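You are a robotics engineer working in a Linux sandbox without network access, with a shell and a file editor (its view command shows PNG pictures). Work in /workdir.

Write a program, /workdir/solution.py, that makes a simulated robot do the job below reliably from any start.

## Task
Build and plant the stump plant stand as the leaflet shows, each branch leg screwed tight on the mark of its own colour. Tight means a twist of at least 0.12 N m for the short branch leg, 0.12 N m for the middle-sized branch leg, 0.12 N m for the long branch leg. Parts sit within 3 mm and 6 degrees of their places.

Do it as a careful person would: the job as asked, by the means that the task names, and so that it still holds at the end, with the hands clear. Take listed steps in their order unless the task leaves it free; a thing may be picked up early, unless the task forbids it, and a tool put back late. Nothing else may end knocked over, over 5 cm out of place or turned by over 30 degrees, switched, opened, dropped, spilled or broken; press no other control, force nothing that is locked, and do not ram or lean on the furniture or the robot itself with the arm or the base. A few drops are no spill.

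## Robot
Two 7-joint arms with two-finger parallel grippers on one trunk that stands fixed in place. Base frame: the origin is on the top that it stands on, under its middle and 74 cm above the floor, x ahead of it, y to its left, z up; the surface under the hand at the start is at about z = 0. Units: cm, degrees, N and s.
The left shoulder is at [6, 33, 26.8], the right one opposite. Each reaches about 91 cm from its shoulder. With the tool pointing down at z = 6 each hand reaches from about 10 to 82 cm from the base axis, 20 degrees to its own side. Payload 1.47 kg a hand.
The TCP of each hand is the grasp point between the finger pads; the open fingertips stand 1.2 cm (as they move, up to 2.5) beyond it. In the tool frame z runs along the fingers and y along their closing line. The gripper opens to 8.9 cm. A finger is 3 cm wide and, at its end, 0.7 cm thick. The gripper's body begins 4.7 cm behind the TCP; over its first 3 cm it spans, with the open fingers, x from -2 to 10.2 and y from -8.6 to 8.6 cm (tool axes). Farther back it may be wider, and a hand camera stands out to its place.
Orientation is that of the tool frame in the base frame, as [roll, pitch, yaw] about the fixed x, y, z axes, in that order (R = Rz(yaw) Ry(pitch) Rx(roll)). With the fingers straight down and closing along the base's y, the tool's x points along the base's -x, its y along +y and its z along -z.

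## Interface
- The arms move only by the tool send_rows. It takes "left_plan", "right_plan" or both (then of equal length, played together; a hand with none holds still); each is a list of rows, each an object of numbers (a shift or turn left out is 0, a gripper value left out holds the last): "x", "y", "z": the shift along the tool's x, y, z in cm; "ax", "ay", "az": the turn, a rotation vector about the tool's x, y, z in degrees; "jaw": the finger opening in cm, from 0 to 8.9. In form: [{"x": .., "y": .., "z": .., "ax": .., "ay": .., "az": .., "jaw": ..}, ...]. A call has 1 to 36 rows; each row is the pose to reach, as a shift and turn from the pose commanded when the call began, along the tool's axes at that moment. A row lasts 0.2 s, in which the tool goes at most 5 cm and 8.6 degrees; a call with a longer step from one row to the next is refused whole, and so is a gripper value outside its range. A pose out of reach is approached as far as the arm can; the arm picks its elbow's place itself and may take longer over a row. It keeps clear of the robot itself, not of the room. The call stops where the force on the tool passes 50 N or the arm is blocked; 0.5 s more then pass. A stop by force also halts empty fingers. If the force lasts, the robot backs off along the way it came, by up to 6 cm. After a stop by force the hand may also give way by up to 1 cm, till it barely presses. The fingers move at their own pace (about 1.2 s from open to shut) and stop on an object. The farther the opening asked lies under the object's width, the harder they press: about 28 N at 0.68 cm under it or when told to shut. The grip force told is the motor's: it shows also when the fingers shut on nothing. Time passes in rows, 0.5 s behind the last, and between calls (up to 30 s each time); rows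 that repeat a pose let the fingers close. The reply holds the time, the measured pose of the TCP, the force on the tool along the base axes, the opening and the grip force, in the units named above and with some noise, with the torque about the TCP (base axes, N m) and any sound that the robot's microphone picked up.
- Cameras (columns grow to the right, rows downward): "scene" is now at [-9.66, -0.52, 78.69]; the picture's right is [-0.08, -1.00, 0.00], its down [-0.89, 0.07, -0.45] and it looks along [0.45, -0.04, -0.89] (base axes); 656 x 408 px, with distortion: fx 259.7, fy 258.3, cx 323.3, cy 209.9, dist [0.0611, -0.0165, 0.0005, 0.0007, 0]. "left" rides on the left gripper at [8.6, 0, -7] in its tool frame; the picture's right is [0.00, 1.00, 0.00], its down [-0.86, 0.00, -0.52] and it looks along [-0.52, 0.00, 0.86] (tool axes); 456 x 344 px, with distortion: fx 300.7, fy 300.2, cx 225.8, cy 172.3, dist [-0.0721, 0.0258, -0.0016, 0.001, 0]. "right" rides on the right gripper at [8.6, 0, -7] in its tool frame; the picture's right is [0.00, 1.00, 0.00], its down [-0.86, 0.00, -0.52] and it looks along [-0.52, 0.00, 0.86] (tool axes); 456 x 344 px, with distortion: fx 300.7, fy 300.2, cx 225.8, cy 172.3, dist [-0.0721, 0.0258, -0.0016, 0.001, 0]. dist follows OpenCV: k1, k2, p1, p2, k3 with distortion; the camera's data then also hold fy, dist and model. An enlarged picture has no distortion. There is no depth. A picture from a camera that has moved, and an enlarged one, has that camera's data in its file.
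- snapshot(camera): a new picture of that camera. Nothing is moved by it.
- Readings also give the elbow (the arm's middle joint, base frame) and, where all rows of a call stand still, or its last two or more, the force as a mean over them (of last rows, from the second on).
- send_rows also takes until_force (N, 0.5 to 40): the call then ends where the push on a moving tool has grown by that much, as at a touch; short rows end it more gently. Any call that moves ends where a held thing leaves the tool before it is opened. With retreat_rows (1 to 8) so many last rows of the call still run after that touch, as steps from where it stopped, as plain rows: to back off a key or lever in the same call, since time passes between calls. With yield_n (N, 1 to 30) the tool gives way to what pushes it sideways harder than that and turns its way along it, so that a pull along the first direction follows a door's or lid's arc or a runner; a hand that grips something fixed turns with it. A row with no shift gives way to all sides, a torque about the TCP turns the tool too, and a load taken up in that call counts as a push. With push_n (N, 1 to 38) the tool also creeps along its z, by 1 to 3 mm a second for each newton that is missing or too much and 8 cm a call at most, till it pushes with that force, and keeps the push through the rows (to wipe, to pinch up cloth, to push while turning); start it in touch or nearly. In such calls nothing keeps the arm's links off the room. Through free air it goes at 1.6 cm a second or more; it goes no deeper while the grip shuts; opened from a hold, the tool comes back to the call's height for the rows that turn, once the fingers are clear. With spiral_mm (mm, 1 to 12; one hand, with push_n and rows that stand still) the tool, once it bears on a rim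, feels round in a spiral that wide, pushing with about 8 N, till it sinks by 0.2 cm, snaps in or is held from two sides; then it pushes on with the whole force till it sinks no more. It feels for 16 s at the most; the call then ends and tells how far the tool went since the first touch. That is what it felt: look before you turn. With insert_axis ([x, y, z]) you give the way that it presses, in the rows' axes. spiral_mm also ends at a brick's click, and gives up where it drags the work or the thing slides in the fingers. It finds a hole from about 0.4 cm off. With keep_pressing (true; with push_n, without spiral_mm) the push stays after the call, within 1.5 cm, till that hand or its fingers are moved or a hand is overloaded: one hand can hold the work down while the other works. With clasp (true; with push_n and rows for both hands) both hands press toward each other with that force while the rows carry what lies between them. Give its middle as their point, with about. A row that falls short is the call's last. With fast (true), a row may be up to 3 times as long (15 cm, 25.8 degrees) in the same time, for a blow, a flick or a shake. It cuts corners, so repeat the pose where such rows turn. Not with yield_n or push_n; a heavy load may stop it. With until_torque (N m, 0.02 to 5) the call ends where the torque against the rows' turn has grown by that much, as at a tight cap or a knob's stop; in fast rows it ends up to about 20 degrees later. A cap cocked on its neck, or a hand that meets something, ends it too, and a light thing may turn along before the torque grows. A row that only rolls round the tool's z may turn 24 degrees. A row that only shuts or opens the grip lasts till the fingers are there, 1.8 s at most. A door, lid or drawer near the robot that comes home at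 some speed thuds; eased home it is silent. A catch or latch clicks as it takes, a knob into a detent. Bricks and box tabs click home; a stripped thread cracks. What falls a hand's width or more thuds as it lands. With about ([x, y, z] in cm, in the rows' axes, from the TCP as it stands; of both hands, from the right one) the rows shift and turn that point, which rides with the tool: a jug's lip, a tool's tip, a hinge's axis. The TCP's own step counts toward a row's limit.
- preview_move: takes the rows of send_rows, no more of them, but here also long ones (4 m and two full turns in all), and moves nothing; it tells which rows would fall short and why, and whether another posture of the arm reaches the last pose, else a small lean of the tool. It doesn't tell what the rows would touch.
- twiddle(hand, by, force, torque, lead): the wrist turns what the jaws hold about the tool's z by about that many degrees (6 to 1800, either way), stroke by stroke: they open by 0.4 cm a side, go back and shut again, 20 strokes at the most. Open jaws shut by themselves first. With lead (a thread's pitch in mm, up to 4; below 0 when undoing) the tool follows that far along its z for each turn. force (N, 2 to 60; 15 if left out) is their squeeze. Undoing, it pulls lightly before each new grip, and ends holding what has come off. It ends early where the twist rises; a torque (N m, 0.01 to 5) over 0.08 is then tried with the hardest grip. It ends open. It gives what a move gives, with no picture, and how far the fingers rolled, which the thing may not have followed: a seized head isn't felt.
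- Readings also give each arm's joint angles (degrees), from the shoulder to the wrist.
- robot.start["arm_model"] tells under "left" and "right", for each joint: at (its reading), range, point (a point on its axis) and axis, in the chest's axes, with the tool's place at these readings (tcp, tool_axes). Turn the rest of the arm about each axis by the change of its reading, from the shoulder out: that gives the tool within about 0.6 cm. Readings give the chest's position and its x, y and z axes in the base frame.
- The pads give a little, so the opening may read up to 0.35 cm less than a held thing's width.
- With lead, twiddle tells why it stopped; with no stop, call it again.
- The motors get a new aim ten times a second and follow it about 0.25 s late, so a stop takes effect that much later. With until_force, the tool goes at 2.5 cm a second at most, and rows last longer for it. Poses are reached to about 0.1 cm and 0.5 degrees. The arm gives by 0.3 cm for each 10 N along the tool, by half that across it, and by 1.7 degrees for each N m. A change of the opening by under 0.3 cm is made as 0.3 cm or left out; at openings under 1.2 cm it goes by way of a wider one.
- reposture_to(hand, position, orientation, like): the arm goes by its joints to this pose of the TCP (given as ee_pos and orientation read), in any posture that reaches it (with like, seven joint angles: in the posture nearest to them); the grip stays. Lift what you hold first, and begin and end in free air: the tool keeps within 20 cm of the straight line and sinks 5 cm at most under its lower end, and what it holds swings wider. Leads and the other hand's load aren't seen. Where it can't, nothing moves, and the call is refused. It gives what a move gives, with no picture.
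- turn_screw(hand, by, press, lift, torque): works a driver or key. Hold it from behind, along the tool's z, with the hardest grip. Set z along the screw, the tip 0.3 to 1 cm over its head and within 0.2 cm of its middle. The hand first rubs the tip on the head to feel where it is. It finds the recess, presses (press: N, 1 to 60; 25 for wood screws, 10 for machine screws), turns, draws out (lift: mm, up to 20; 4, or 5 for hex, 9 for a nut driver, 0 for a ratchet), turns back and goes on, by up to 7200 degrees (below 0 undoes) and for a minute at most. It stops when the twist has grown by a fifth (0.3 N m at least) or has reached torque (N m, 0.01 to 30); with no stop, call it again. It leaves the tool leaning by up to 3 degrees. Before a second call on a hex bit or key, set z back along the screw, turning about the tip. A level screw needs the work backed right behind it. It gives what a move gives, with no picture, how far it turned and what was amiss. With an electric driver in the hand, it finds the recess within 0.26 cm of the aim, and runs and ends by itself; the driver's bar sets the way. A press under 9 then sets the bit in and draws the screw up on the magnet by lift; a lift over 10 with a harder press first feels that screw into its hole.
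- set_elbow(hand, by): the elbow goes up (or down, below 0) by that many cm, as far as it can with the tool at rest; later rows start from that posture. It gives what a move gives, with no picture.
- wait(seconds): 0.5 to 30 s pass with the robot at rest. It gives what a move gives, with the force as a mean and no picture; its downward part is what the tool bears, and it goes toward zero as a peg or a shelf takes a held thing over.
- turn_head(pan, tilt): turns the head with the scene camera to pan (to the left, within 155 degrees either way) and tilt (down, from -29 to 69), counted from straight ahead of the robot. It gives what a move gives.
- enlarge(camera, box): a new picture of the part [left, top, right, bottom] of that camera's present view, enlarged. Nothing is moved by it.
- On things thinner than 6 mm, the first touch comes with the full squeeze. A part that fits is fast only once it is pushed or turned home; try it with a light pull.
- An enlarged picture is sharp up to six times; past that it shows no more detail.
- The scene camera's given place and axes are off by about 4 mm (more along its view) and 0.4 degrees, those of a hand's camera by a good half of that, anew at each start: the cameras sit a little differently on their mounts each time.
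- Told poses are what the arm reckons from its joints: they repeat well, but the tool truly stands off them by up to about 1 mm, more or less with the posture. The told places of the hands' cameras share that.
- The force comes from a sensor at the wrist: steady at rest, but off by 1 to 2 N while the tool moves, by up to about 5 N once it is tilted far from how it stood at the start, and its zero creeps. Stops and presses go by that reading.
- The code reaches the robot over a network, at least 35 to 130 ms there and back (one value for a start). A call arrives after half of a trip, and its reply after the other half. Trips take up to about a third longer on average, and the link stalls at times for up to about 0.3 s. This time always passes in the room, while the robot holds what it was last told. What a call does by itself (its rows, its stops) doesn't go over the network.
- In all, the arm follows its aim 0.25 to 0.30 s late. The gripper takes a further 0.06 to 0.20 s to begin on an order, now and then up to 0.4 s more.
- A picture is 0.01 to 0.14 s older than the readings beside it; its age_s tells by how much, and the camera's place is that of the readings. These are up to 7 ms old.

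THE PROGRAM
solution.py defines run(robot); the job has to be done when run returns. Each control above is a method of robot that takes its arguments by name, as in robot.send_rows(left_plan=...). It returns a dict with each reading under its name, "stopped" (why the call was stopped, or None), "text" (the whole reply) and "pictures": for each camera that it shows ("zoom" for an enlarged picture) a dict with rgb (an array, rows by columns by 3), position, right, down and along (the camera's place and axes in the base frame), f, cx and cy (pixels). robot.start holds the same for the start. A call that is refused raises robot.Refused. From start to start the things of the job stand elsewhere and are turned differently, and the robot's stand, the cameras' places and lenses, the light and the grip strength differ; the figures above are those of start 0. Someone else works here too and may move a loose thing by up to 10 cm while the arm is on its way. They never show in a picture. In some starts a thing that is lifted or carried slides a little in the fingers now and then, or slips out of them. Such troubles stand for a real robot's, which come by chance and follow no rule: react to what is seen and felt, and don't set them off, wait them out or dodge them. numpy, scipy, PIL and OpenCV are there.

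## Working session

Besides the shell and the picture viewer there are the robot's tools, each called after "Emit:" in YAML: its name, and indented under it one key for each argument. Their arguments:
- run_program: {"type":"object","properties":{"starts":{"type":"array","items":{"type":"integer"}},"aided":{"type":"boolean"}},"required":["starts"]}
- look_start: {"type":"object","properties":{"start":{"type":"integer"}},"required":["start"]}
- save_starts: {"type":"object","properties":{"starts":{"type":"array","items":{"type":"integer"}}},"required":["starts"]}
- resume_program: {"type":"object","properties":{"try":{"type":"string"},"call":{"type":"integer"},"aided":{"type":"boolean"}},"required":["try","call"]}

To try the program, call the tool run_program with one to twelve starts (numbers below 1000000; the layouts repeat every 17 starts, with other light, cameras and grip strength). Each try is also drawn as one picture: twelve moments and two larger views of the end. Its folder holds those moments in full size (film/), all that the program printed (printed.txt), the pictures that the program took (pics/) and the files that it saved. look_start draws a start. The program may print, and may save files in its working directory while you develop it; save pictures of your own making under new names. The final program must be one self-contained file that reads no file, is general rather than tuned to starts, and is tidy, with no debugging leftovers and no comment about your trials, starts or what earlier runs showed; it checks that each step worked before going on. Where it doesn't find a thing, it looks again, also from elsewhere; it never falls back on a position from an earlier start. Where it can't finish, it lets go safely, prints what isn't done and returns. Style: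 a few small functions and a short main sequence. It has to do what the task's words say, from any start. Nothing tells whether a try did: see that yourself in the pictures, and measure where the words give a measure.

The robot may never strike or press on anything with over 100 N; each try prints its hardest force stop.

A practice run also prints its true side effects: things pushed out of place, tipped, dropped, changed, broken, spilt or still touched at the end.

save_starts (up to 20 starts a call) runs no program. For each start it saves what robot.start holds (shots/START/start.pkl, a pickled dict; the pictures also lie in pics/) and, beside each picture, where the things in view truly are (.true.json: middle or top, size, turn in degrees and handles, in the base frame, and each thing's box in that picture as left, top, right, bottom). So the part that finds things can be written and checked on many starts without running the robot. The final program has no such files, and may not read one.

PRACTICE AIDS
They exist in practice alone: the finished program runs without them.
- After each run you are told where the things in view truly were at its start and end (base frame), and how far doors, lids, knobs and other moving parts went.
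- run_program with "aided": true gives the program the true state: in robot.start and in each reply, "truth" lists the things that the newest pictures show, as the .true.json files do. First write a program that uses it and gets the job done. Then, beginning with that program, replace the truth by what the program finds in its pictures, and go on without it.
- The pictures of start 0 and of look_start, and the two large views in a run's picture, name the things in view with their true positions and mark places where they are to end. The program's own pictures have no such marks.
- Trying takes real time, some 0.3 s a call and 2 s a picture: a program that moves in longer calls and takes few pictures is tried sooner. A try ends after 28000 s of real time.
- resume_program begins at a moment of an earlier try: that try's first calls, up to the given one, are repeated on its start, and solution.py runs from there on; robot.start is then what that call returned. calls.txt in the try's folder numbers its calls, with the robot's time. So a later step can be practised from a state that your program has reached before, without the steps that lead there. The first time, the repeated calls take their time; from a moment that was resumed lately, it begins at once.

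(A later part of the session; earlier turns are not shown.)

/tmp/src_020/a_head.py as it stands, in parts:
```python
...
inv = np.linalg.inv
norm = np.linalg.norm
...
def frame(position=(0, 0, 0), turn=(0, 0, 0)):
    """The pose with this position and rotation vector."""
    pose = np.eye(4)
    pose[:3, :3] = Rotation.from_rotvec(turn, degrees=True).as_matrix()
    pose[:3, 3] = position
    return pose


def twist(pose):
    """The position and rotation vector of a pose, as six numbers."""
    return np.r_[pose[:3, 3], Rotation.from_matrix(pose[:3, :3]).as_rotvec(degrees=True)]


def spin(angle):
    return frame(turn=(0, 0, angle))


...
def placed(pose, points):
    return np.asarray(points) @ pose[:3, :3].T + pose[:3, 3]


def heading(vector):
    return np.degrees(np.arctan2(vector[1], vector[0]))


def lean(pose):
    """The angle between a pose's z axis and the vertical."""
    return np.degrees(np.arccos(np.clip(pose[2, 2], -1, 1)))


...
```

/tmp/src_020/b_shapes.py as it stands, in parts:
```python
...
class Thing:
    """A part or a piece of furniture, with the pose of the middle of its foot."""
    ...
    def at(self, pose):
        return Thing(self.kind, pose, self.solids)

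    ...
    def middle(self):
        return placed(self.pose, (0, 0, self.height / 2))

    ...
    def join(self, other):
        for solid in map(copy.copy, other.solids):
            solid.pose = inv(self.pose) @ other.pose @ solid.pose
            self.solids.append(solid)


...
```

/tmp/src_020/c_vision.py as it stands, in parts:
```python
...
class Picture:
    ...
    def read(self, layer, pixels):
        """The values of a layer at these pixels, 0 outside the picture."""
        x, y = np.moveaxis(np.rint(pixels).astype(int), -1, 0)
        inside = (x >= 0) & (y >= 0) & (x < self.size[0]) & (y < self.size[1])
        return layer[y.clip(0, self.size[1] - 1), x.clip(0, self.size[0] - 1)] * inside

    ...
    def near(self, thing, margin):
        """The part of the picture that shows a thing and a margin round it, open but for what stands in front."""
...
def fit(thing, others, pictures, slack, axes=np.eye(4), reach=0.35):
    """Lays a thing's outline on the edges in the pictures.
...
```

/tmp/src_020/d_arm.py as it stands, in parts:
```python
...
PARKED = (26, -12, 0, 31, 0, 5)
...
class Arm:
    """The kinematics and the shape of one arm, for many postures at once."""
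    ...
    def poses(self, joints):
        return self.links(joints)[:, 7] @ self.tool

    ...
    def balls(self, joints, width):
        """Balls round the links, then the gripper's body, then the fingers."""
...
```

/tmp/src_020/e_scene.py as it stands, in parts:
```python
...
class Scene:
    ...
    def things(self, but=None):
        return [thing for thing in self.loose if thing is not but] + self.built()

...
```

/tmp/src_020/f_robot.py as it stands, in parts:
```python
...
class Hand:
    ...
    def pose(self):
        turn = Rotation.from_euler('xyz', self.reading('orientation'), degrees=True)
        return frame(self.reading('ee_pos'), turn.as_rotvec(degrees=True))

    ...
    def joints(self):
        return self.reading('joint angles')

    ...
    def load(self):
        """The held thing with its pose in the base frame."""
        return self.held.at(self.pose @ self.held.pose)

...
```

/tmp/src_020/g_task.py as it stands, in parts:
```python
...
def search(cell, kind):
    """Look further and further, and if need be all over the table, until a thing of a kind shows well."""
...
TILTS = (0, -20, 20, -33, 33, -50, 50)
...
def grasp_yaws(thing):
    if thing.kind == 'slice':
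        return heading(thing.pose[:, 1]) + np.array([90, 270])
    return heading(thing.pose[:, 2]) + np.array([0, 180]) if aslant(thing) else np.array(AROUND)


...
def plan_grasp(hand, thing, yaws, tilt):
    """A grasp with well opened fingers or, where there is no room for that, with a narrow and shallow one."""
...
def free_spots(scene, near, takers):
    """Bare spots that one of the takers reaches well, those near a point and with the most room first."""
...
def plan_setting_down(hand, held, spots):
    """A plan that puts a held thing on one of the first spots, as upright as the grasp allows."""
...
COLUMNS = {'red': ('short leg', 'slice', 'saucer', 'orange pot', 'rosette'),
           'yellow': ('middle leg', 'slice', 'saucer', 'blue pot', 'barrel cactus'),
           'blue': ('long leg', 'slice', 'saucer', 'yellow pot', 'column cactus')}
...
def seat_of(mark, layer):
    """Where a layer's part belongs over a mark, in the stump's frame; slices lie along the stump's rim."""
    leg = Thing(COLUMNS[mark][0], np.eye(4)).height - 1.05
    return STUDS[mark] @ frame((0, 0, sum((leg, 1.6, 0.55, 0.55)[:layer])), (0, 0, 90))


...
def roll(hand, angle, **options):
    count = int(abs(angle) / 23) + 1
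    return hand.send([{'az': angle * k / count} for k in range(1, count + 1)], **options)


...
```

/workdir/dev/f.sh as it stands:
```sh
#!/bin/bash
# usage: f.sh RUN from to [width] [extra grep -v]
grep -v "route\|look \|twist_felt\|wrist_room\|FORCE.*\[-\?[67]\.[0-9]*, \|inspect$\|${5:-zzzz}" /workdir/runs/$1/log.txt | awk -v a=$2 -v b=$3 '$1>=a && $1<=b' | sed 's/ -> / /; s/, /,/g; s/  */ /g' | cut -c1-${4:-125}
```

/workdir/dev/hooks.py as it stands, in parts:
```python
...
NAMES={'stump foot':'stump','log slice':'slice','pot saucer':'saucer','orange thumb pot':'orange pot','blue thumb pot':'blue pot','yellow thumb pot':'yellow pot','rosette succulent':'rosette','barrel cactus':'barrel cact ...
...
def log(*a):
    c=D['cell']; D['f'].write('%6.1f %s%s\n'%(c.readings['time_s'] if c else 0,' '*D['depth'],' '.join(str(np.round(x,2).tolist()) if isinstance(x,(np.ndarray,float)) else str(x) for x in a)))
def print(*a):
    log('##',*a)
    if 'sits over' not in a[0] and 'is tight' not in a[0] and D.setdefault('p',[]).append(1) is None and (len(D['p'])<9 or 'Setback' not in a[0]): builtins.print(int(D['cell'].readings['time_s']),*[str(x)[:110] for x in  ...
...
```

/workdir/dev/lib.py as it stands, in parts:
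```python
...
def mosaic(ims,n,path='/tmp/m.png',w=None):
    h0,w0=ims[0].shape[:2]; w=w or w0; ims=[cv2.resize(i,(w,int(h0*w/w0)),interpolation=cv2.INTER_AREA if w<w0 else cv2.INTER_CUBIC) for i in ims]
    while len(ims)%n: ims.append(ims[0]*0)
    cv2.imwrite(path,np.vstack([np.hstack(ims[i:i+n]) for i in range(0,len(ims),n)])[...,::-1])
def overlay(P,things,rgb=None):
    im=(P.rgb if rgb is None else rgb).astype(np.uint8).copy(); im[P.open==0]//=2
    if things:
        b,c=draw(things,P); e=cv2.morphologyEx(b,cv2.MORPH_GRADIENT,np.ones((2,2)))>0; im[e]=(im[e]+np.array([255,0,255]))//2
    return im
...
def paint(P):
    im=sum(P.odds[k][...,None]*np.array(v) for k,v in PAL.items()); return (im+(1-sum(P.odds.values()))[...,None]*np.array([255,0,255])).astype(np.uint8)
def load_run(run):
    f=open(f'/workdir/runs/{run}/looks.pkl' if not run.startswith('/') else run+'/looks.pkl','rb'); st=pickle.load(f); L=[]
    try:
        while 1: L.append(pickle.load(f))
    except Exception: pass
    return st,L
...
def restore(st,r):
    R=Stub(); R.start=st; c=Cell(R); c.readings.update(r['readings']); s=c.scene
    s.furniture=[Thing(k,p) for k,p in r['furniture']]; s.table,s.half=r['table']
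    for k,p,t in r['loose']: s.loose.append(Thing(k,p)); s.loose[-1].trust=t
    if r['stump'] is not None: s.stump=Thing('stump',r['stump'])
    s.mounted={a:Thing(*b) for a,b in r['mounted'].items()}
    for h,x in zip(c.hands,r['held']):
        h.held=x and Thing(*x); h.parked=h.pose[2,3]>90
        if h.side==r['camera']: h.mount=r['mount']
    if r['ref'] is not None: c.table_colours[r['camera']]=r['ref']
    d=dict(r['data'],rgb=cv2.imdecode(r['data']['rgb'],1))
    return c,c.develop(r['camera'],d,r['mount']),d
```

View /workdir/runs/020_start32/film.png

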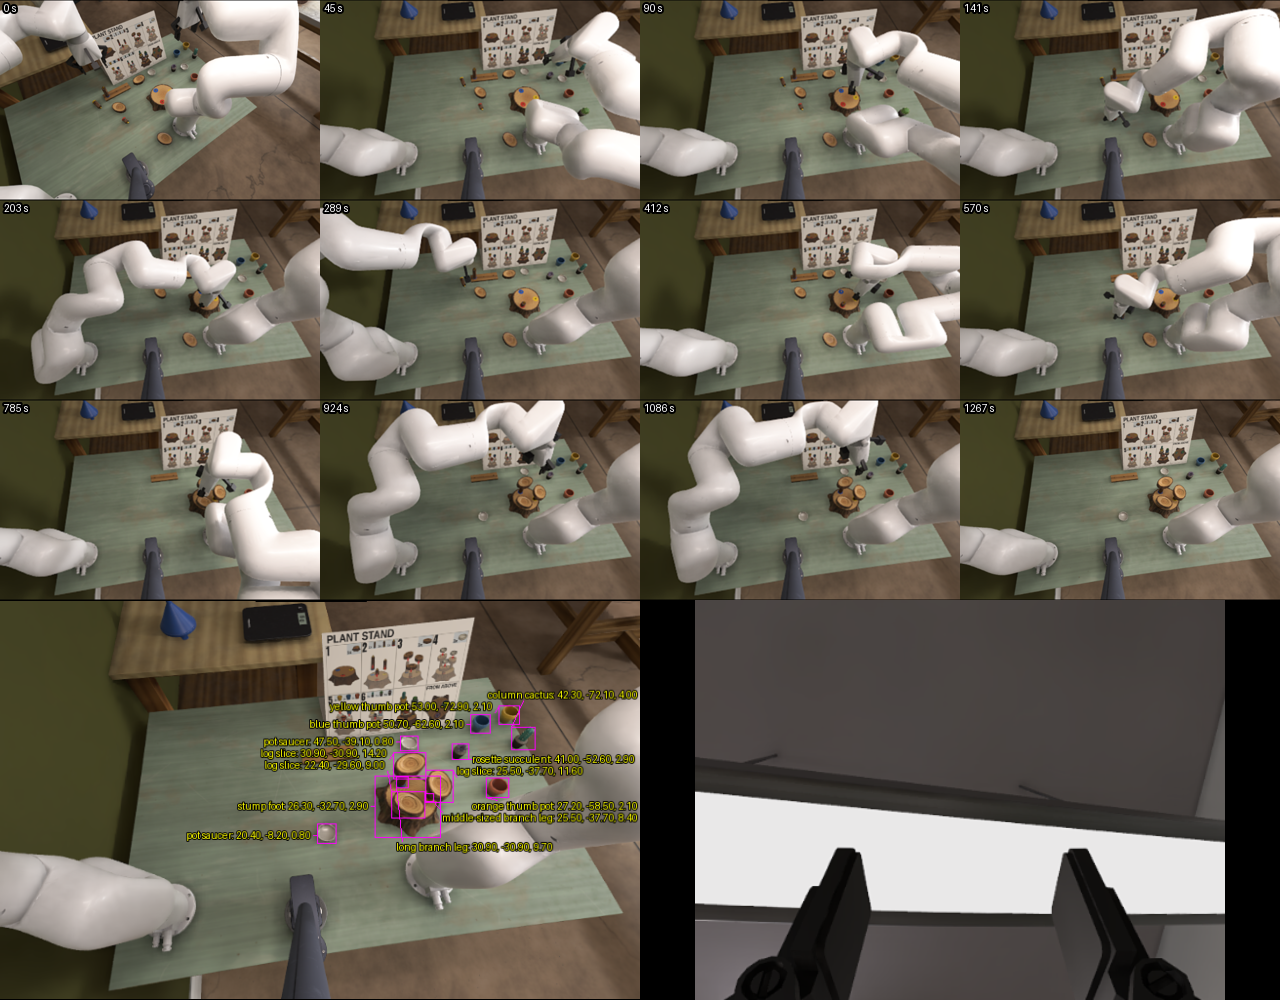

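```bash
cd /workdir; cat > /tmp/t3.py <<'E'
exec(open('/workdir/dev/lib.py').read())
st,L=load_run('020_start32'); a=Arm(st,'left')
for q0 in ([28,-12,-1,31,-1,5,10],[27,-12,0,31,-1,5,11],[25,-14,0,34,0,4,11]):
    q=np.linspace(q0,[69,31,0,70,-3,64,10],11); B=a.balls(q,4); y=B[...,1]+B[...,3]; print(y.max(1).round(1),y.argmax(1))
LF=pickle.load(open('/workdir/data/leaf.pkl','rb'))
for n in range(17):
    leaf,T,half=LF[n]; k=round(heading((inv(T)@leaf)[:,0])/90); T=T@spin(90*k); half=np.roll(half,k)
    W=Thing('wall',T@frame((-half[0],0,0))); o=[]
    for side in('left','right'):
        a=Arm(st,side); B=a.balls(np.array([[*PARKED,0]]),8.9)[0]; o+=[placed(inv(W.pose),a.base)[0],(placed(inv(W.pose),B[:,:3])[:,0]-B[:,3]).min()]
    print(n,'yaw %.0f'%heading(T[:,0]),half.round(),np.round(o))
E
python3 /tmp/t3.py
```

```text
[44.5 42.8 40.8 39.6 39.6 39.6 39.6 39.6 39.6 39.6 39.6] [16 16 15  0  0  0  0  0  0  0  0]
[44.4 42.7 40.8 39.6 39.6 39.6 39.6 39.6 39.6 39.6 39.6] [16 16 15  0  0  0  0  0  0  0  0]
[44.8 43.3 41.4 39.6 39.6 39.6 39.6 39.6 39.6 39.6 39.6] [16 16 15  0  0  0  0  0  0  0  0]
0 yaw -45 [60. 41.] [25. 15. 72. 59.]
1 yaw -45 [60. 41.] [20. 10. 67. 54.]
2 yaw -45 [60. 41.] [21. 10. 67. 54.]
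3 yaw -45 [60. 41.] [21. 10. 67. 54.]
4 yaw 0 [60. 39.] [41. 31. 40. 30.]
5 yaw -90 [60. 41.] [ 37.  25. 103.  90.]
6 yaw -90 [60. 41.] [12.  0. 78. 65.]
7 yaw -45 [60. 41.] [25. 15. 72. 59.]
8 yaw 180 [60. 41.] [109. 100. 109.  99.]
9 yaw -45 [60. 41.] [21. 10. 67. 54.]
10 yaw -0 [60. 37.] [40. 30. 41. 31.]
11 yaw -90 [60. 41.] [27. 15. 93. 80.]
12 yaw 0 [60. 38.] [41. 31. 40. 30.]
13 yaw -0 [60. 41.] [40. 30. 41. 30.]
14 yaw -45 [60. 41.] [20. 10. 67. 53.]
15 yaw -90 [60. 41.] [11.  0. 77. 65.]
16 yaw -45 [60. 41.] [20. 10. 67. 54.]
```

```bash
cd /workdir; cat > /tmp/t4.py <<'E'
import glob,re,numpy as np,collections
S=collections.defaultdict(list)
for f in sorted(glob.glob('/workdir/runs/%s_*/log.txt'%__import__('sys').argv[1])):
    kind=None
    for l in open(f):
        m=re.search(r'scrutinise -> (\w+(?: leg| pot)?) ([\d.]+).*err \[(.*?)\] lean (\d+)/(\d+)(?: dyaw (\S+))?',l)
        if m:
            kind=m[1].split()[-1]+('L' if int(m[5])>45 else ''); e=eval(m[3]); S['pick '+kind].append([np.hypot(*e[:2]),abs(e[2]),abs(float(m[6] or 0)) if kind=='slice' else 0,1-float(m[2])])
        m=re.search(r'load moved.*err \[(.*?)\] lean (\d+)/(\d+)(?: dyaw (\S+))?',l)
        if m: e=eval(m[1]); S['load '+kind].append([np.hypot(*e[:2]),abs(e[2]),abs(float(m[4] or 0)) if kind=='slice' else abs(int(m[2])-int(m[3])),0])
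        m=re.search(r' seat \w+ (\d) (\w+) trust (\S+) \[(.*?)\] err \[(.*?)\] lean \S+(?: dyaw (\S+))?',l)
        if m: e=eval(m[5]); S['seat '+m[1]].append([np.hypot(*e[:2]),np.hypot(*eval(m[4])[:2]),abs(float(m[6] or 0)),1-float(m[3])])
for k in sorted(S):
    a=np.array(S[k]); print('%-14s n=%3d'%(k,len(a)),' | '.join(' '.join('%.2f'%x for x in np.percentile(c,[50,90,100])) for c in a.T))
E
python3 /tmp/t4.py 020
```

```text
load barrel    n= 12 0.06 0.14 0.18 | 0.15 0.19 1.36 | 1.00 1.90 10.00 | 0.00 0.00 0.00
load column    n=  9 0.07 0.14 0.16 | 0.10 0.15 0.21 | 1.00 2.00 2.00 | 0.00 0.00 0.00
load leg       n= 37 0.08 0.16 0.96 | 0.06 0.14 1.24 | 1.00 1.00 6.00 | 0.00 0.00 0.00
load legL      n= 76 0.05 0.13 0.31 | 0.04 0.12 0.35 | 1.00 2.00 4.00 | 0.00 0.00 0.00
load pot       n= 62 0.09 0.20 0.37 | 0.11 0.22 0.37 | 1.00 2.00 2.00 | 0.00 0.00 0.00
load rosette   n=  9 0.08 0.12 0.12 | 0.19 0.27 0.32 | 3.00 4.00 4.00 | 0.00 0.00 0.00
load saucer    n= 47 0.08 0.19 0.67 | 0.07 0.14 0.61 | 1.00 2.00 4.00 | 0.00 0.00 0.00
load slice     n= 46 0.06 0.12 0.14 | 0.07 0.16 0.31 | 0.60 3.30 68.50 | 0.00 0.00 0.00
pick barrel    n= 16 0.06 0.27 0.44 | 0.00 0.62 1.23 | 0.00 0.00 0.00 | 0.46 0.49 0.52
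pick column    n=  9 0.07 0.16 0.17 | 0.00 0.00 0.00 | 0.00 0.00 0.00 | 0.44 0.47 0.48
pick leg       n= 38 0.09 0.19 0.92 | 0.05 0.05 1.25 | 0.00 0.00 0.00 | 0.36 0.51 0.62
pick legL      n= 96 0.07 0.15 14.63 | 0.05 0.05 2.25 | 0.00 0.00 0.00 | 0.30 0.41 0.90
pick pot       n= 74 0.12 0.51 50.22 | 0.05 0.50 12.75 | 0.00 0.00 0.00 | 0.15 0.70 1.00
pick rosette   n=  9 0.07 0.15 0.16 | 0.00 0.00 0.00 | 0.00 0.00 0.00 | 0.47 0.53 0.55
pick saucer    n= 47 0.08 0.13 0.23 | 0.00 0.00 0.05 | 0.00 0.00 0.00 | 0.16 0.21 0.38
pick slice     n= 44 0.10 0.16 0.19 | 0.00 0.00 0.05 | 0.50 1.40 8.10 | 0.27 0.35 0.56
seat 0         n= 69 0.09 0.17 12.36 | 0.04 0.07 10.84 | 0.00 0.00 2.10 | 0.40 0.46 0.69
seat 1         n= 42 0.09 0.15 0.28 | 0.08 0.13 0.16 | 0.65 2.39 6.60 | 0.36 0.42 0.56
seat 2         n= 37 0.08 0.22 0.43 | 0.10 0.16 0.44 | 0.00 0.00 0.00 | 0.18 0.36 0.72
seat 3         n=110 0.08 0.13 28.48 | 0.11 0.47 24.09 | 0.00 0.00 0.00 | 0.26 0.68 0.79
seat 4         n= 68 0.11 0.22 0.47 | 0.11 0.21 0.39 | 0.00 0.00 0.00 | 0.61 0.68 0.72
```

```bash
cd /workdir; cat > dev/at.py <<'E'
exec(open('/workdir/dev/lib.py').read())
# at.py mode RUN:time ... ; shows the last look at or before each time
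ims=[]; cache={}
for a in sys.argv[2:]:
    run,t=a.split(':')
    if run not in cache: cache={run:load_run(run if '_' in run or '/' in run else sorted(glob.glob('/workdir/runs/*_start'+run))[-1].split('/')[-1])}
    st,L=cache[run]; r=[r for r in L if r['readings']['time_s']<=float(t)+.06][-1]
    c,P,d=restore(st,r); th=c.scene.things()+[h.held.at(h.pose@h.held.pose) for h in c.hands if h.held]
    th=[t for t in th if placed(inv(P.pose),t.middle())[2]>3]
    for m in sys.argv[1]:
        im={'r':lambda:d['rgb'].copy(),'o':lambda:overlay(P,th,d['rgb']),'p':lambda:paint(P)}[m](); im=cv2.resize(im,(456,344),interpolation=cv2.INTER_AREA) if len(sys.argv)>3 else im
        cv2.putText(im,'%s k%d %s'%(a,r['k'],r['by']),(3,12),0,.45,(255,255,0)); ims.append(im)
mosaic(ims,min(len(ims),3))
E
python3 dev/at.py o 25:563.5 25:983.1 25:995.2 18:995.3 32:785.2 32:842.2 17:1673.8 17:1684.6 17:1880
```

```text
(no output)
```

View /tmp/m.png

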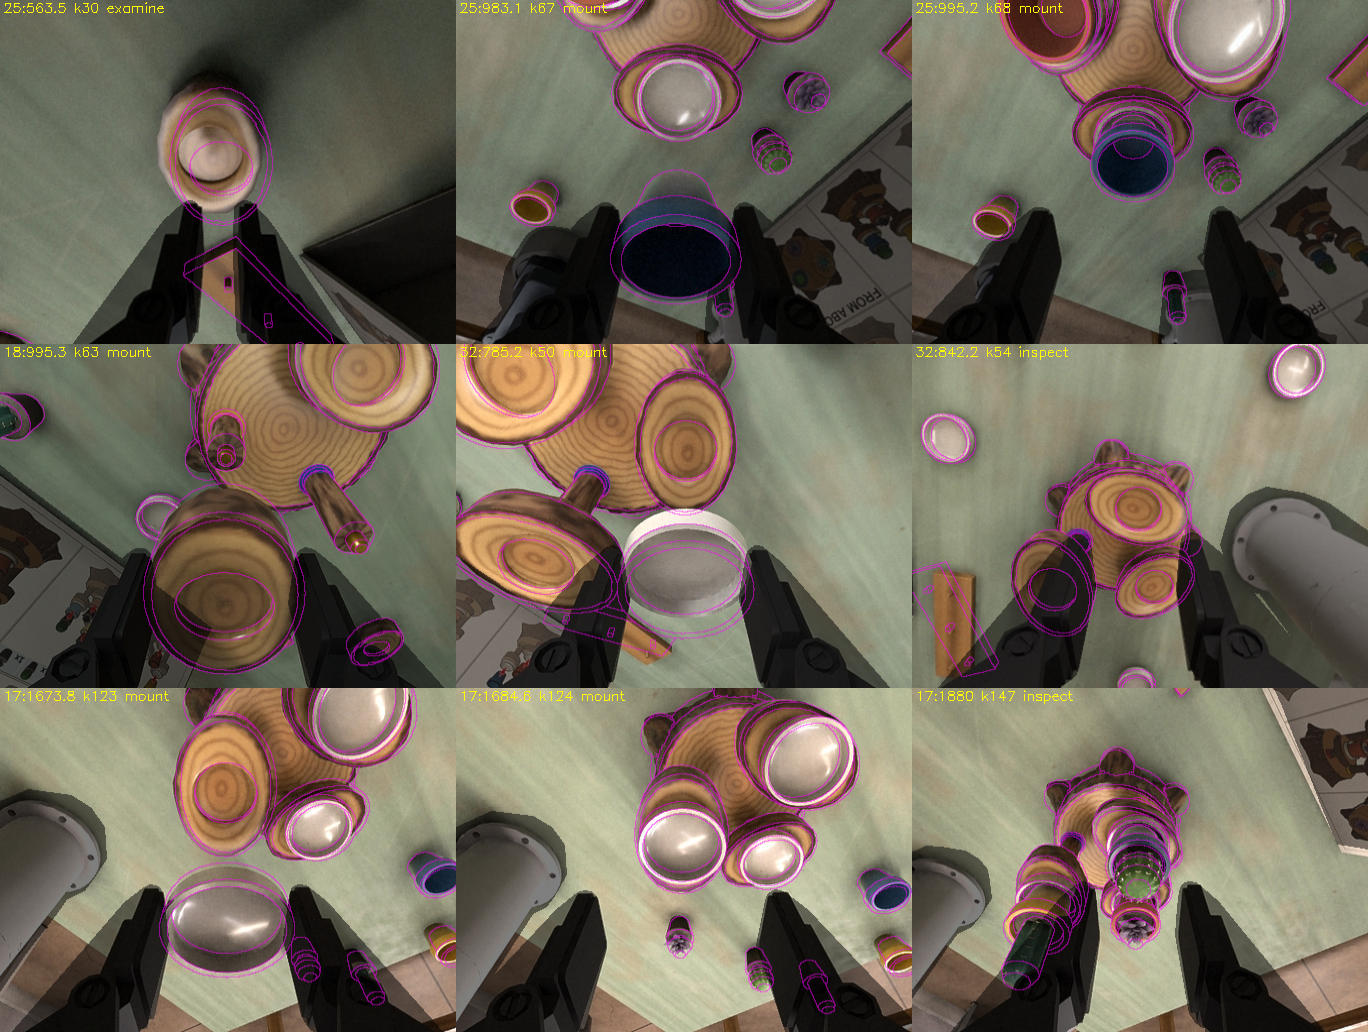

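```bash
cd /workdir; X="peer m\|survey\|pick_up w"; echo 26; dev/f.sh 020_start26 100 180 125 "$X\|locate" | head -14;  dev/f.sh 020_start26 425 470 125 "$X\|locate"; dev/f.sh 020_start26 635 670 125 "$X"; dev/f.sh 020_start26 990 1010 125 "$X"; echo 22;  dev/f.sh 020_start22 1060 1085 250 "$X"; dev/f.sh 020_start22 1200 1335 125 "$X\|locate\|seat\|load"; grep NOROUTE -h runs/020_*/log.txt | sed 's/\.0,/,/g;s/, /,/g' | cut -c1-250; echo 18; dev/f.sh 020_start18 109 410 100 "$X\|scrut\|load\|touch" | head -16; echo; grep "feel_for" -h runs/020_*/log.txt | awk '{print $4,$5,$6,$7}' | paste -s | sed 's/True//g; s/, /,/g' | cut -c1-1500
```

```text
26
 102.2 pick_up w 2.21
 108.4 STOP call 54 reposture_to stopped (right hand): the held thing left the tool; the commanded pose is now the measured o
 108.4 lose middle leg 0.00 [21,14] z7.0 act
 108.4 ## Setback: the middle leg slipped out of the fingers.
 116.3 admit middle leg 0.72 [21,14] err [-0.17,0.73,-0.05] lean 0/0
 116.3 pick_up slice 0.75 [10,-9] left cost 2.7 tilt -0 w 7.3
 132.6 scrutinise slice 0.73 [10,-9] err [0.13,-0.02,-0.0] lean 0/0 dyaw -0.5 hole 0.92
 145.8 pick_up w 5.81
 147.9 load moved [-0.02,-0.03,0.11] 0.26 w 5.81 err [0.11,-0.01,-0.14] lean 1/0 dyaw 0.2
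 157.0 touch_down -0.14 off [0.0,0.03] [0.1,-0.5,0.1]
 159.5 release slice 0.60 [21,-2] tilt -0
 159.5 pick_up short leg 0.63 [12,2] L90 left cost 8.3 tilt 33 w 3.7
 165.3 scrutinise short leg 0.74 [12,2] L90 err [0.17,0.01,0.05] lean 90/90 dyaw 0.4
 177.2 pick_up w 2.21
 452.2 ## The middle leg is tight.
 452.2 ## Setback: no hand can get at the long leg.
 461.6 pick_up long leg 0.66 [34,7] left cost 1.0 tilt -0 w 3.7
 639.1 pick_up w 5.81
 639.1 mount left yellow 1
 643.9 load moved [-0.07,-0.02,-0.07] 1.96 w 5.81 err [0.01,0.0,0.02] lean 2/0 dyaw 0.3
 643.9 locate_stand [36.03,-20.68,-53.6] err [0.13,0.12,0.0] lean 0/0 dyaw 0.4
 651.3 touch_down 0.9 off [-0.03,-0.13] [-0.9,-1.1,0.3]
 667.8 feel_for_seat False [-0.41,0.25,1.16] [-0.1,-1.9,3.6]
 667.8 ## Setback: the slice did not find its seat.
 990.9 pick_up w 4.69
 990.9 mount right yellow 3
 994.1 load moved [-0.02,-0.02,0.12] 1.58 w 4.69 err [-0.02,0.1,-0.11] lean 1/0
 994.1 locate_stand [36.06,-20.78,-53.93] err [0.16,0.02,0.0] lean 0/0 dyaw 0.1
1003.1 touch_down -0.09 off [0.05,-0.01] [0.0,0.3,-0.8]
1007.4 release blue pot 0.60 [41,-23] z12.7 tilt 2
1007.4 locate_stand [36.03,-20.77,-53.5] err [0.13,0.03,0.0] lean 0/0 dyaw 0.5
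1007.4 lose blue pot 0.00 [41,-23] z12.8 check_seat
1007.4 seat yellow 3 False trust 0.9 [-0.11,-0.17,-0.0] err [0.02,-0.03,0.05] lean 0/0
1007.4 ## Setback: the blue pot does not sit in its place.
1007.4 pick_up blue pot 0.90 [41,-23] z12.8 right cost 1.0 tilt -0 w 6.2
22
1061.2 peer missing ['barrel cactus']
1068.6 peer missing ['barrel cactus']
1082.2 peer missing ['barrel cactus']
1082.2 NOROUTE left [34.0,-19.0,-2.0,126.0,-1.0,73.0,-148.0] [-151.0,-12.0,-0.0,128.0,-0.0,84.0,-1.0] [-21.81,48.32,22.73] [4.0,4.0] [4.0,4.0,4.0,4.0,4.0,-0.83,-6.67,-8.48,-8.01,-6.86,0.05,4.0]
1082.2 ## Setback: the left arm has no clear way.
1201.4 peer missing ['barrel cactus']
1215.0 peer missing ['barrel cactus']
1219.8 peer missing ['barrel cactus']
1226.9 peer missing ['barrel cactus']
1226.9 NOROUTE left [9.0,22.0,-1.0,91.0,22.0,66.0,89.0] [-145.0,-14.0,0.0,130.0,2.0,84.0,5.0] [-18.8,51.31,22.73] [2.93,4.0] 
1226.9 ## Setback: the left arm has no clear way.
1254.4 admit barrel 0.74 [11,-43] err [0.06,-0.05,-0.0] lean 0/0
1258.5 pick_up barrel 0.76 [11,-43] right cost 7.8 tilt -0 w 4.9
1266.3 REFUSED reposture_to it found no way there; nothing moved
1272.3 lose saucer 0.67 [9,-45] review
1272.3 scrutinise barrel 0.54 [11,-43] err [0.05,0.03,-0.0] lean 0/0
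1282.6 ## Setback: the fingers missed the barrel cactus.
1308.7 pick_up barrel 0.54 [11,-43] right cost 7.8 tilt -0 w 4.9
1316.3 REFUSED reposture_to it found no way there; nothing moved
1322.5 scrutinise barrel 0.51 [11,-43] err [0.08,0.06,-0.0] lean 0/0
1332.9 ## Setback: the fingers missed the barrel cactus.
1082.2  NOROUTE left [34,-19,-2,126,-1,73,-148.0] [-151,-12,-0,128,-0,84,-1.0] [-21.81,48.32,22.73] [4,4.0] [4,4,4,4,4,-0.83,-6.67,-8.48,-8.01,-6.86,0.05,4.0]
1226.9  NOROUTE left [9,22,-1,91,22,66,89.0] [-145,-14,0,130,2,84,5.0] [-18.8,51.31,22.73] [2.93,4.0] [2.93,4,4,-1.57,-7.53,-11.5,-11.49,-11.53,-11.35,-7.22,-1.22,4.0]
 177.2 NOROUTE left [62,2,2,139,24,67,29.0] [131,-8,-0,161,-41,76,160.0] [7.4,12.57,9.93] [1.88,4.0] [1.88,0.1,-0.12,-1.49,-0.99,-0.94,-4.12,-5.9,-2.16,0.61,2.81,4.0]
18
 109.1 release short leg 0.60 [15,-8] tilt 40
 109.1 pick_up saucer 0.69 [47,-1] right cost 2.3 tilt -0 w 6.6
 126.4 pick_up w 5.11
 138.0 release saucer 0.60 [46,-5] tilt -0
 138.0 pick_up saucer 0.60 [46,-5] right cost 1.4 tilt -0 w 6.6
 152.1 pick_up w 5.11
 164.8 release saucer 0.60 [46,-5] tilt -0
 164.8 pick_up saucer 0.60 [46,-5] right cost 1.4 tilt -0 w 6.6
 179.7 pick_up w 5.11
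 192.6 release saucer 0.60 [46,-5] tilt -1
 192.6 pick_up saucer 0.60 [46,-5] right cost 1.4 tilt -0 w 6.6
 207.0 pick_up w 5.11
 218.8 release saucer 0.60 [46,-5] tilt -0
 218.8 pick_up saucer 0.60 [46,-5] right cost 1.4 tilt -0 w 6.6
 234.0 pick_up w 5.11
 247.2 release saucer 0.60 [46,-5] tilt -1

 [0.02,-0.07,0.21]	False [-1.95,1.36,1.0]	False [-0.66,0.05,1.12]	 [0.02,-0.01,0.39]	 [0.04,-0.01,0.6]	 [0.01,-0.05,0.24]	 [-0.06,-0.01,0.2]	 [0.03,0.03,0.38]	 [0.02,0.02,0.27]	 [-0.08,-0.09,0.45]	 [-0.01,0.0,0.49]	 [0.13,0.03,0.44]	 [0.05,-0.01,0.27]	 [-0.02,0.07,0.42]	 [-0.04,-0.02,0.4]	 [-0.0,0.01,0.22]	 [-0.03,-0.01,0.31]	 [-0.0,0.06,0.36]	False [-0.41,0.25,1.16]	 [-0.09,-0.05,0.44]	 [0.08,0.02,0.47]	 [0.0,0.09,0.36]	 [0.01,0.12,0.4]	False [0.01,0.4,0.65]
```

```bash
cd /workdir; cat > /tmp/t5.py <<'E'
exec(open('/workdir/dev/lib.py').read())
def tr(r,kind,near):
    c=[np.array(t['centre']) for t in r['readings'].get('truth',[]) if NAMES.get(t['name'])==kind]
    c=[x for x in c if norm(x[:2]-near[:2])<1.5]
    return c[0][:2] if c else None
out=[]
for n in sys.argv[1:]:
    st,L=load_run('020_start'+n)
    for r,r2 in zip(L,L[1:]):
        new=set(r2['mounted'])-set(r['mounted'])
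        if r['by']=='mount' and r2['by']=='mount' and len(new)==1 and any(r['held']):
            mark,layer=new.pop()
            if layer==0: continue
            c,P,d=restore(st,r); s=c.scene; s.stump.pose=r2['stump']; h=[h for h in c.hands if h.held][0]
            old=(s.stump.pose@seat_of(mark,layer))[:3,3]
            part=tr(r2,COLUMNS[mark][layer],old); par=tr(r,COLUMNS[mark][layer-1],old)
            if par is None or part is None: continue
            res=[old[:2]-par]
            for lo in (layer-1,max(layer-2,0)):
                ps=[s.mounted[mark,k] for k in range(layer-1,lo-1,-1)]; ps=[p.at(s.stump.pose@p.pose) for p in ps]; col=ps[0].at(ps[0].pose)
                for p in ps[1:]: col.join(p)
                rest=[s.stump]+[p.at(s.stump.pose@p.pose) for k,p in s.mounted.items() if not(k[0]==mark and k[1]>=lo)]
                f=fit(col,rest+[h.load()],[P],(.2,.2,0,0,0,2),reach=.4); res.append(f.pose[:2,3]-par)
            out.append((layer,res,part-par,f.share,n,r['k']))
pickle.dump(out,open('/tmp/o5_%s.pkl'%sys.argv[1],'wb'))
E
export OMP_NUM_THREADS=1; python3 /tmp/t5.py 17 18 19 20 21 22 & python3 /tmp/t5.py 23 24 25 26 32; wait; python3 - <<'E'
import pickle,numpy as np
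o=pickle.load(open('/tmp/o5_17.pkl','rb'))+pickle.load(open('/tmp/o5_23.pkl','rb')); n=np.linalg.norm
p=lambda x:' '.join('%.2f'%v for v in np.percentile(x,[50,90,100]))
for l in (1,2,3,4):
    a=[x for x in o if x[0]==l]; print(l,len(a),'goal err:',' | '.join(p([n(x[1][k]) for x in a]) for k in range(3)),' outcome:',' | '.join(p([n(x[2]+x[1][k]-x[1][0]) for x in a]) for k in range(3)),'share',p([1-x[3] for x in a]))
E
```

```text
1 34 goal err: 0.08 0.14 0.18 | 0.08 0.13 0.19 | 0.08 0.13 0.19  outcome: 0.00 0.10 0.20 | 0.04 0.09 0.18 | 0.04 0.09 0.18 share 0.07 0.12 0.16
2 31 goal err: 0.09 0.15 0.32 | 0.07 0.13 0.28 | 0.07 0.13 0.28  outcome: 0.10 0.14 0.14 | 0.09 0.16 0.22 | 0.09 0.16 0.22 share 0.10 0.15 0.16
3 58 goal err: 0.07 0.11 0.18 | 0.06 0.11 0.23 | 0.06 0.10 0.23  outcome: 0.14 0.22 0.36 | 0.14 0.23 0.37 | 0.14 0.23 0.36 share 0.13 0.23 0.30
4 28 goal err: 0.07 0.11 0.14 | 0.06 0.13 0.14 | 0.07 0.11 0.12  outcome: 0.10 0.16 0.22 | 0.14 0.17 0.20 | 0.12 0.17 0.20 share 0.05 0.08 0.14
```

```bash
cd /workdir; cat > /tmp/t6.py <<'E'
exec(open('/workdir/dev/lib.py').read())
def tr(r,kind,near):
    c=[np.array(t['centre']) for t in r['readings'].get('truth',[]) if NAMES.get(t['name'])==kind]
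    c=[x for x in c if norm(x[:2]-near[:2])<1.5]
    return c[0] if c else None
out=[]
for n in sys.argv[1:]:
    st,L=load_run('020_start'+n)
    for r0,r in zip(L,L[1:]):
        if r['by'] in('mount','set_down') and any(r['held']) and r0['by']=='examine':
            c,P,d=restore(st,r); h=[h for h in c.hands if h.held][0]; ld=h.load(); t=tr(r,ld.kind,ld.middle())
            if t is None or lean(ld.pose)>8 or lean(h.pose)<170: continue
            R=h.pose[:3,:3].T; e=[R@(ld.middle()-t)]; a=[]
            for sl in ((.04,.02,.5,0,2,0),(.5,.02,.5,0,0,0),(.5,.02,.5,0,2,0)):
                f=fit(ld,[],[P],sl,h.pose,.6); e.append(R@(ld.at(f.pose).middle()-t)); a.append(twist(inv(h.pose)@f.pose@inv(ld.pose)@h.pose)[4])
            out.append((ld.kind.split()[-1] if 'cactus' not in ld.kind else ld.kind[:6],np.array(e),a,f.share,n,r['k']))
pickle.dump(out,open('/tmp/o6_%s.pkl'%sys.argv[1],'wb'))
E
export OMP_NUM_THREADS=1; python3 /tmp/t6.py 17 18 19 20 21 22 & python3 /tmp/t6.py 23 24 25 26 32; wait; cat > /tmp/s6.py <<'E'
import pickle,numpy as np
o=pickle.load(open('/tmp/o6_17.pkl','rb'))+pickle.load(open('/tmp/o6_23.pkl','rb'))
ms=lambda x:'%5.2f~%.2f'%(np.median(x),1.48*np.median(np.abs(x-np.median(x))))
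for k in sorted({x[0] for x in o}):
    a=[x for x in o if x[0]==k]; e=np.array([x[1] for x in a]); an=np.array([x[2] for x in a])
    print('%-7s %2d'%(k,len(a)),' | '.join('x'+ms(e[:,i,0])+' z'+ms(e[:,i,2]) for i in range(e.shape[1])),'| y',ms(e[:,0,1]),'ang',ms(an[:,0]),ms(an[:,2]),'sh %.2f'%np.median([x[3] for x in a]))
print([(x[0],x[4],x[5],x[1][0].round(2).tolist()) for x in o if np.abs(x[1][0]).max()>.25])
E
python3 /tmp/s6.py
```

```text
barrel  11 x-0.06~0.04 z-0.02~0.09 | x-0.04~0.05 z-0.15~0.04 | x-0.00~0.05 z-0.15~0.03 | x 0.09~0.07 z-0.30~0.09 | y -0.04~0.06 ang -0.65~0.23 -1.56~0.60 sh 0.74
column   9 x-0.02~0.04 z 0.01~0.03 | x-0.05~0.04 z 0.09~0.05 | x-0.21~0.03 z 0.21~0.06 | x-0.20~0.03 z 0.24~0.04 | y  0.01~0.03 ang -1.31~0.70 -0.01~0.52 sh 0.70
leg     35 x 0.00~0.09 z-0.01~0.06 | x 0.03~0.07 z 0.01~0.08 | x 0.03~0.08 z 0.01~0.05 | x 0.13~0.09 z-0.08~0.10 | y  0.01~0.03 ang -0.10~0.74 -1.00~0.59 sh 0.87
pot     58 x-0.01~0.15 z 0.05~0.18 | x-0.05~0.10 z 0.11~0.08 | x-0.09~0.09 z 0.15~0.07 | x-0.07~0.05 z 0.13~0.04 | y  0.01~0.03 ang  0.78~0.70  0.94~0.27 sh 0.87
rosette  9 x-0.03~0.03 z 0.01~0.06 | x-0.05~0.04 z 0.16~0.12 | x-0.45~0.03 z 0.63~0.05 | x-0.41~0.12 z 0.65~0.10 | y -0.01~0.01 ang -3.00~1.10 -0.01~0.82 sh 0.73
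saucer  43 x-0.03~0.09 z 0.00~0.06 | x-0.05~0.09 z 0.05~0.09 | x-0.10~0.05 z 0.10~0.08 | x-0.19~0.08 z 0.19~0.04 | y -0.01~0.04 ang -0.11~0.75 -1.15~0.69 sh 0.75
slice   38 x 0.03~0.07 z-0.00~0.06 | x-0.00~0.06 z 0.07~0.08 | x-0.07~0.08 z 0.14~0.06 | x-0.10~0.08 z 0.15~0.05 | y -0.01~0.04 ang  0.25~0.72 -0.43~0.43 sh 0.82
[('pot', '17', 187, [-0.39, 0.01, 0.55]), ('pot', '25', 70, [-0.32, 0.0, 0.56]), ('pot', '25', 76, [-0.31, 0.02, 0.52]), ('pot', '25', 79, [-0.02, 0.09, 0.28]), ('pot', '25', 82, [-0.22, -0.01, 0.54]), ('pot', '25', 85, [-0.25, 0.02, 0.59]), ('pot', '25', 88, [-0.19, 0.05, 0.61]), ('pot', '25', 91, [-0.26, 0.06, 0.45]), ('pot', '25', 94, [-0.18, -0.02, 0.48]), ('pot', '25', 97, [-0.07, 0.03, 0.25]), ('pot', '25', 103, [-0.24, 0.03, 0.48]), ('pot', '25', 106, [-0.15, 0.04, 0.45]), ('pot', '25', 109, [-0.27, 0.01, 0.58]), ('pot', '25', 112, [-0.27, 0.05, 0.46]), ('pot', '25', 121, [-0.16, 0.01, 0.52]), ('pot', '25', 124, [-0.17, 0.01, 0.49]), ('pot', '25', 127, [-0.18, -0.03, 0.57]), ('pot', '25', 130, [-0.25, 0.04, 0.6]), ('pot', '25', 133, [-0.15, 0.02, 0.51]), ('pot', '25', 142, [-0.24, 0.05, 0.56]), ('pot', '26', 61, [0.33, 0.03, -0.06]), ('barrel', '26', 78, [-0.19, -0.09, -0.28]), ('leg', '32', 31, [-0.84, -0.0, 1.2]), ('saucer', '32', 50, [-0.67, -0.05, -0.38])]
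```

```bash
cd /workdir; cat > /tmp/t7.py <<'E'
exec(open('/workdir/dev/lib.py').read())
for n,t in (('17',296.7),('19',376.6)):
    st,L=load_run('020_start'+n); r=[r for r in L if r['readings']['time_s']<=t+(15 if n=='17' else 0)][-1]; c,P,d=restore(st,r); s=c.scene
    th=[x for x in s.loose if x.kind=='middle leg'][0]; print(n,th.middle().round(1),heading(th.pose[:,2]),[(f.kind,twist(f.pose)[[0,1,5]].round()) for f in s.furniture[1:3]])
    sp=free_spots(s,th.middle(),c.hands); print(len(sp),sp[:8,:2].round().tolist())
    for h in c.hands:
        for tilt in TILTS:
            for y in grasp_yaws(th):
                p=plan_grasp(h,th,[y],tilt)
                if p:
                    o=plan_setting_down(h,th.at(inv(p.poses[-1])@th.pose),sp); held=inv(p.poses[-1])@th.pose
                    print(h.side,tilt,round(y),'%.1f'%p.cost,'up %.0f'%heading(-held[2::-2,2]),o and '%.1f'%o.cost,p.joints.round())
E
python3 /tmp/t7.py; python3 dev/at.py r 19:376.5 19:446.9 17:308.3; ls runs/020_start19/film
```

```text
17 [28.1 28.6  1.2] -60.77310630857425 [('leaflet', array([ 54.,   7., -44.])), ('wall', array([-23.,  40., -45.]))]
70 [[23.0, 23.0], [25.0, 20.0], [20.0, 20.0], [-8.0, 14.0], [-14.0, 20.0], [-11.0, 17.0], [-14.0, 14.0], [-17.0, 23.0]]
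left 0 -61 5.3 up -90 12.8 [ -72.  -22.   70.  148. -150.  -44.   93.]
left 0 119 3.9 up 90 12.7 [ 95. -22. -70. 148. 150. -44. -11.]
left -20 119 2.5 up 70 11.7 [ 23. -24.  -0. 161. -14.  59. 151.]
left 20 119 4.7 up 110 13.5 [ 78. -53. -60. 161. 130. -44.  -1.]
left -33 119 5.5 up 57 11.6 [ 29. -12.  -1. 153. -18.  69. 159.]
right 0 -61 1.9 up -90 11.7 [ 70.  44.  -0.  76.   0.  61. 131.]
right 0 119 0.6 up 90 11.7 [ 70.  44.  -0.  76.   0.  61. -49.]
right -20 -61 2.8 up -110 12.6 [ 76.  64.  -1.  38. -13.  92. 137.]
right -20 119 2.0 up 70 11.2 [ 66.  35.   1.  93.  24.  42. -70.]
right 20 119 2.5 up 110 12.4 [ 76.  64.  -1.  38. -13.  92. -43.]
right -33 119 5.2 up 57 11.3 [ 62.  33.   3.  99.  46.  36. -90.]
19 [28.6 21.3  1.2] -100.04095946558854 [('leaflet', array([ 54.,   0., -46.])), ('wall', array([-23.,  33., -44.]))]
82 [[12.0, 10.0], [17.0, 15.0], [20.0, 18.0], [15.0, 12.0], [9.0, 12.0], [-11.0, 15.0], [-14.0, 18.0], [15.0, 7.0]]
left 0 -100 1.9 up -90 12.5 [ 28. -32.   0. 169.  -0.  43. -72.]
left 0 80 1.7 up 90 12.7 [ 28. -32.   0. 169.  -0.  43. 108.]
left -20 -100 3.8 up -110 12.7 [  13.  -33.    2.  171.   30.   45. -107.]
left -20 80 2.0 up 70 11.4 [ 41. -23.  -0. 161. -22.  54. 136.]
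left 20 -100 5.0 up -70 5.6 [ 41. -23.  -0. 161. -22.  54. -44.]
left 20 80 4.0 up 110 13.1 [ 14. -34.   1. 171.  29.  45.  73.]
left -33 -100 4.7 up -123 13.4 [   4.  -28.    1.  169.   44.   52. -127.]
left -33 80 2.6 up 57 11.3 [ 49. -13.  -1. 155. -29.  63. 147.]
left 33 80 6.5 up 123 13.7 [  4. -29.   1. 169.  44.  52.  53.]
left -50 80 5.2 up 40 3.0 [ 58.   2.  -1. 145. -33.  76. 158.]
right 0 -100 1.9 up -90 12.2 [ 67.  30.  -0.  98.   0.  52. 167.]
right 0 80 1.2 up 90 12.2 [ 67.  30.   0.  98.   0.  52. -13.]
right -20 -100 3.2 up -110 12.9 [ 69.  48.  -0.  66.  -4.  86. 170.]
right -20 80 2.3 up 70 11.6 [ 66.  21.   1. 119.  12.  21. -23.]
right 20 -100 5.0 up -70 5.9 [ 66.  21.   1. 119.  12.  21. 157.]
right 20 80 3.3 up 110 13.0 [ 69.  48.  -0.  66.  -4.  86. -10.]
right -33 80 3.3 up 57 11.6 [ 46.  21.  23. 129.  20.  -1. -35.]
right -50 80 5.9 up 40 3.0 [ 32.  30.  31. 138. -12. -30. -14.]
00_0s.png
01_55s.png
02_123s.png
03_199s.png
04_332s.png
05_533s.png
06_750s.png
07_974s.png
08_1208s.png
09_1490s.png
10_1832s.png
11_2222s.png
```

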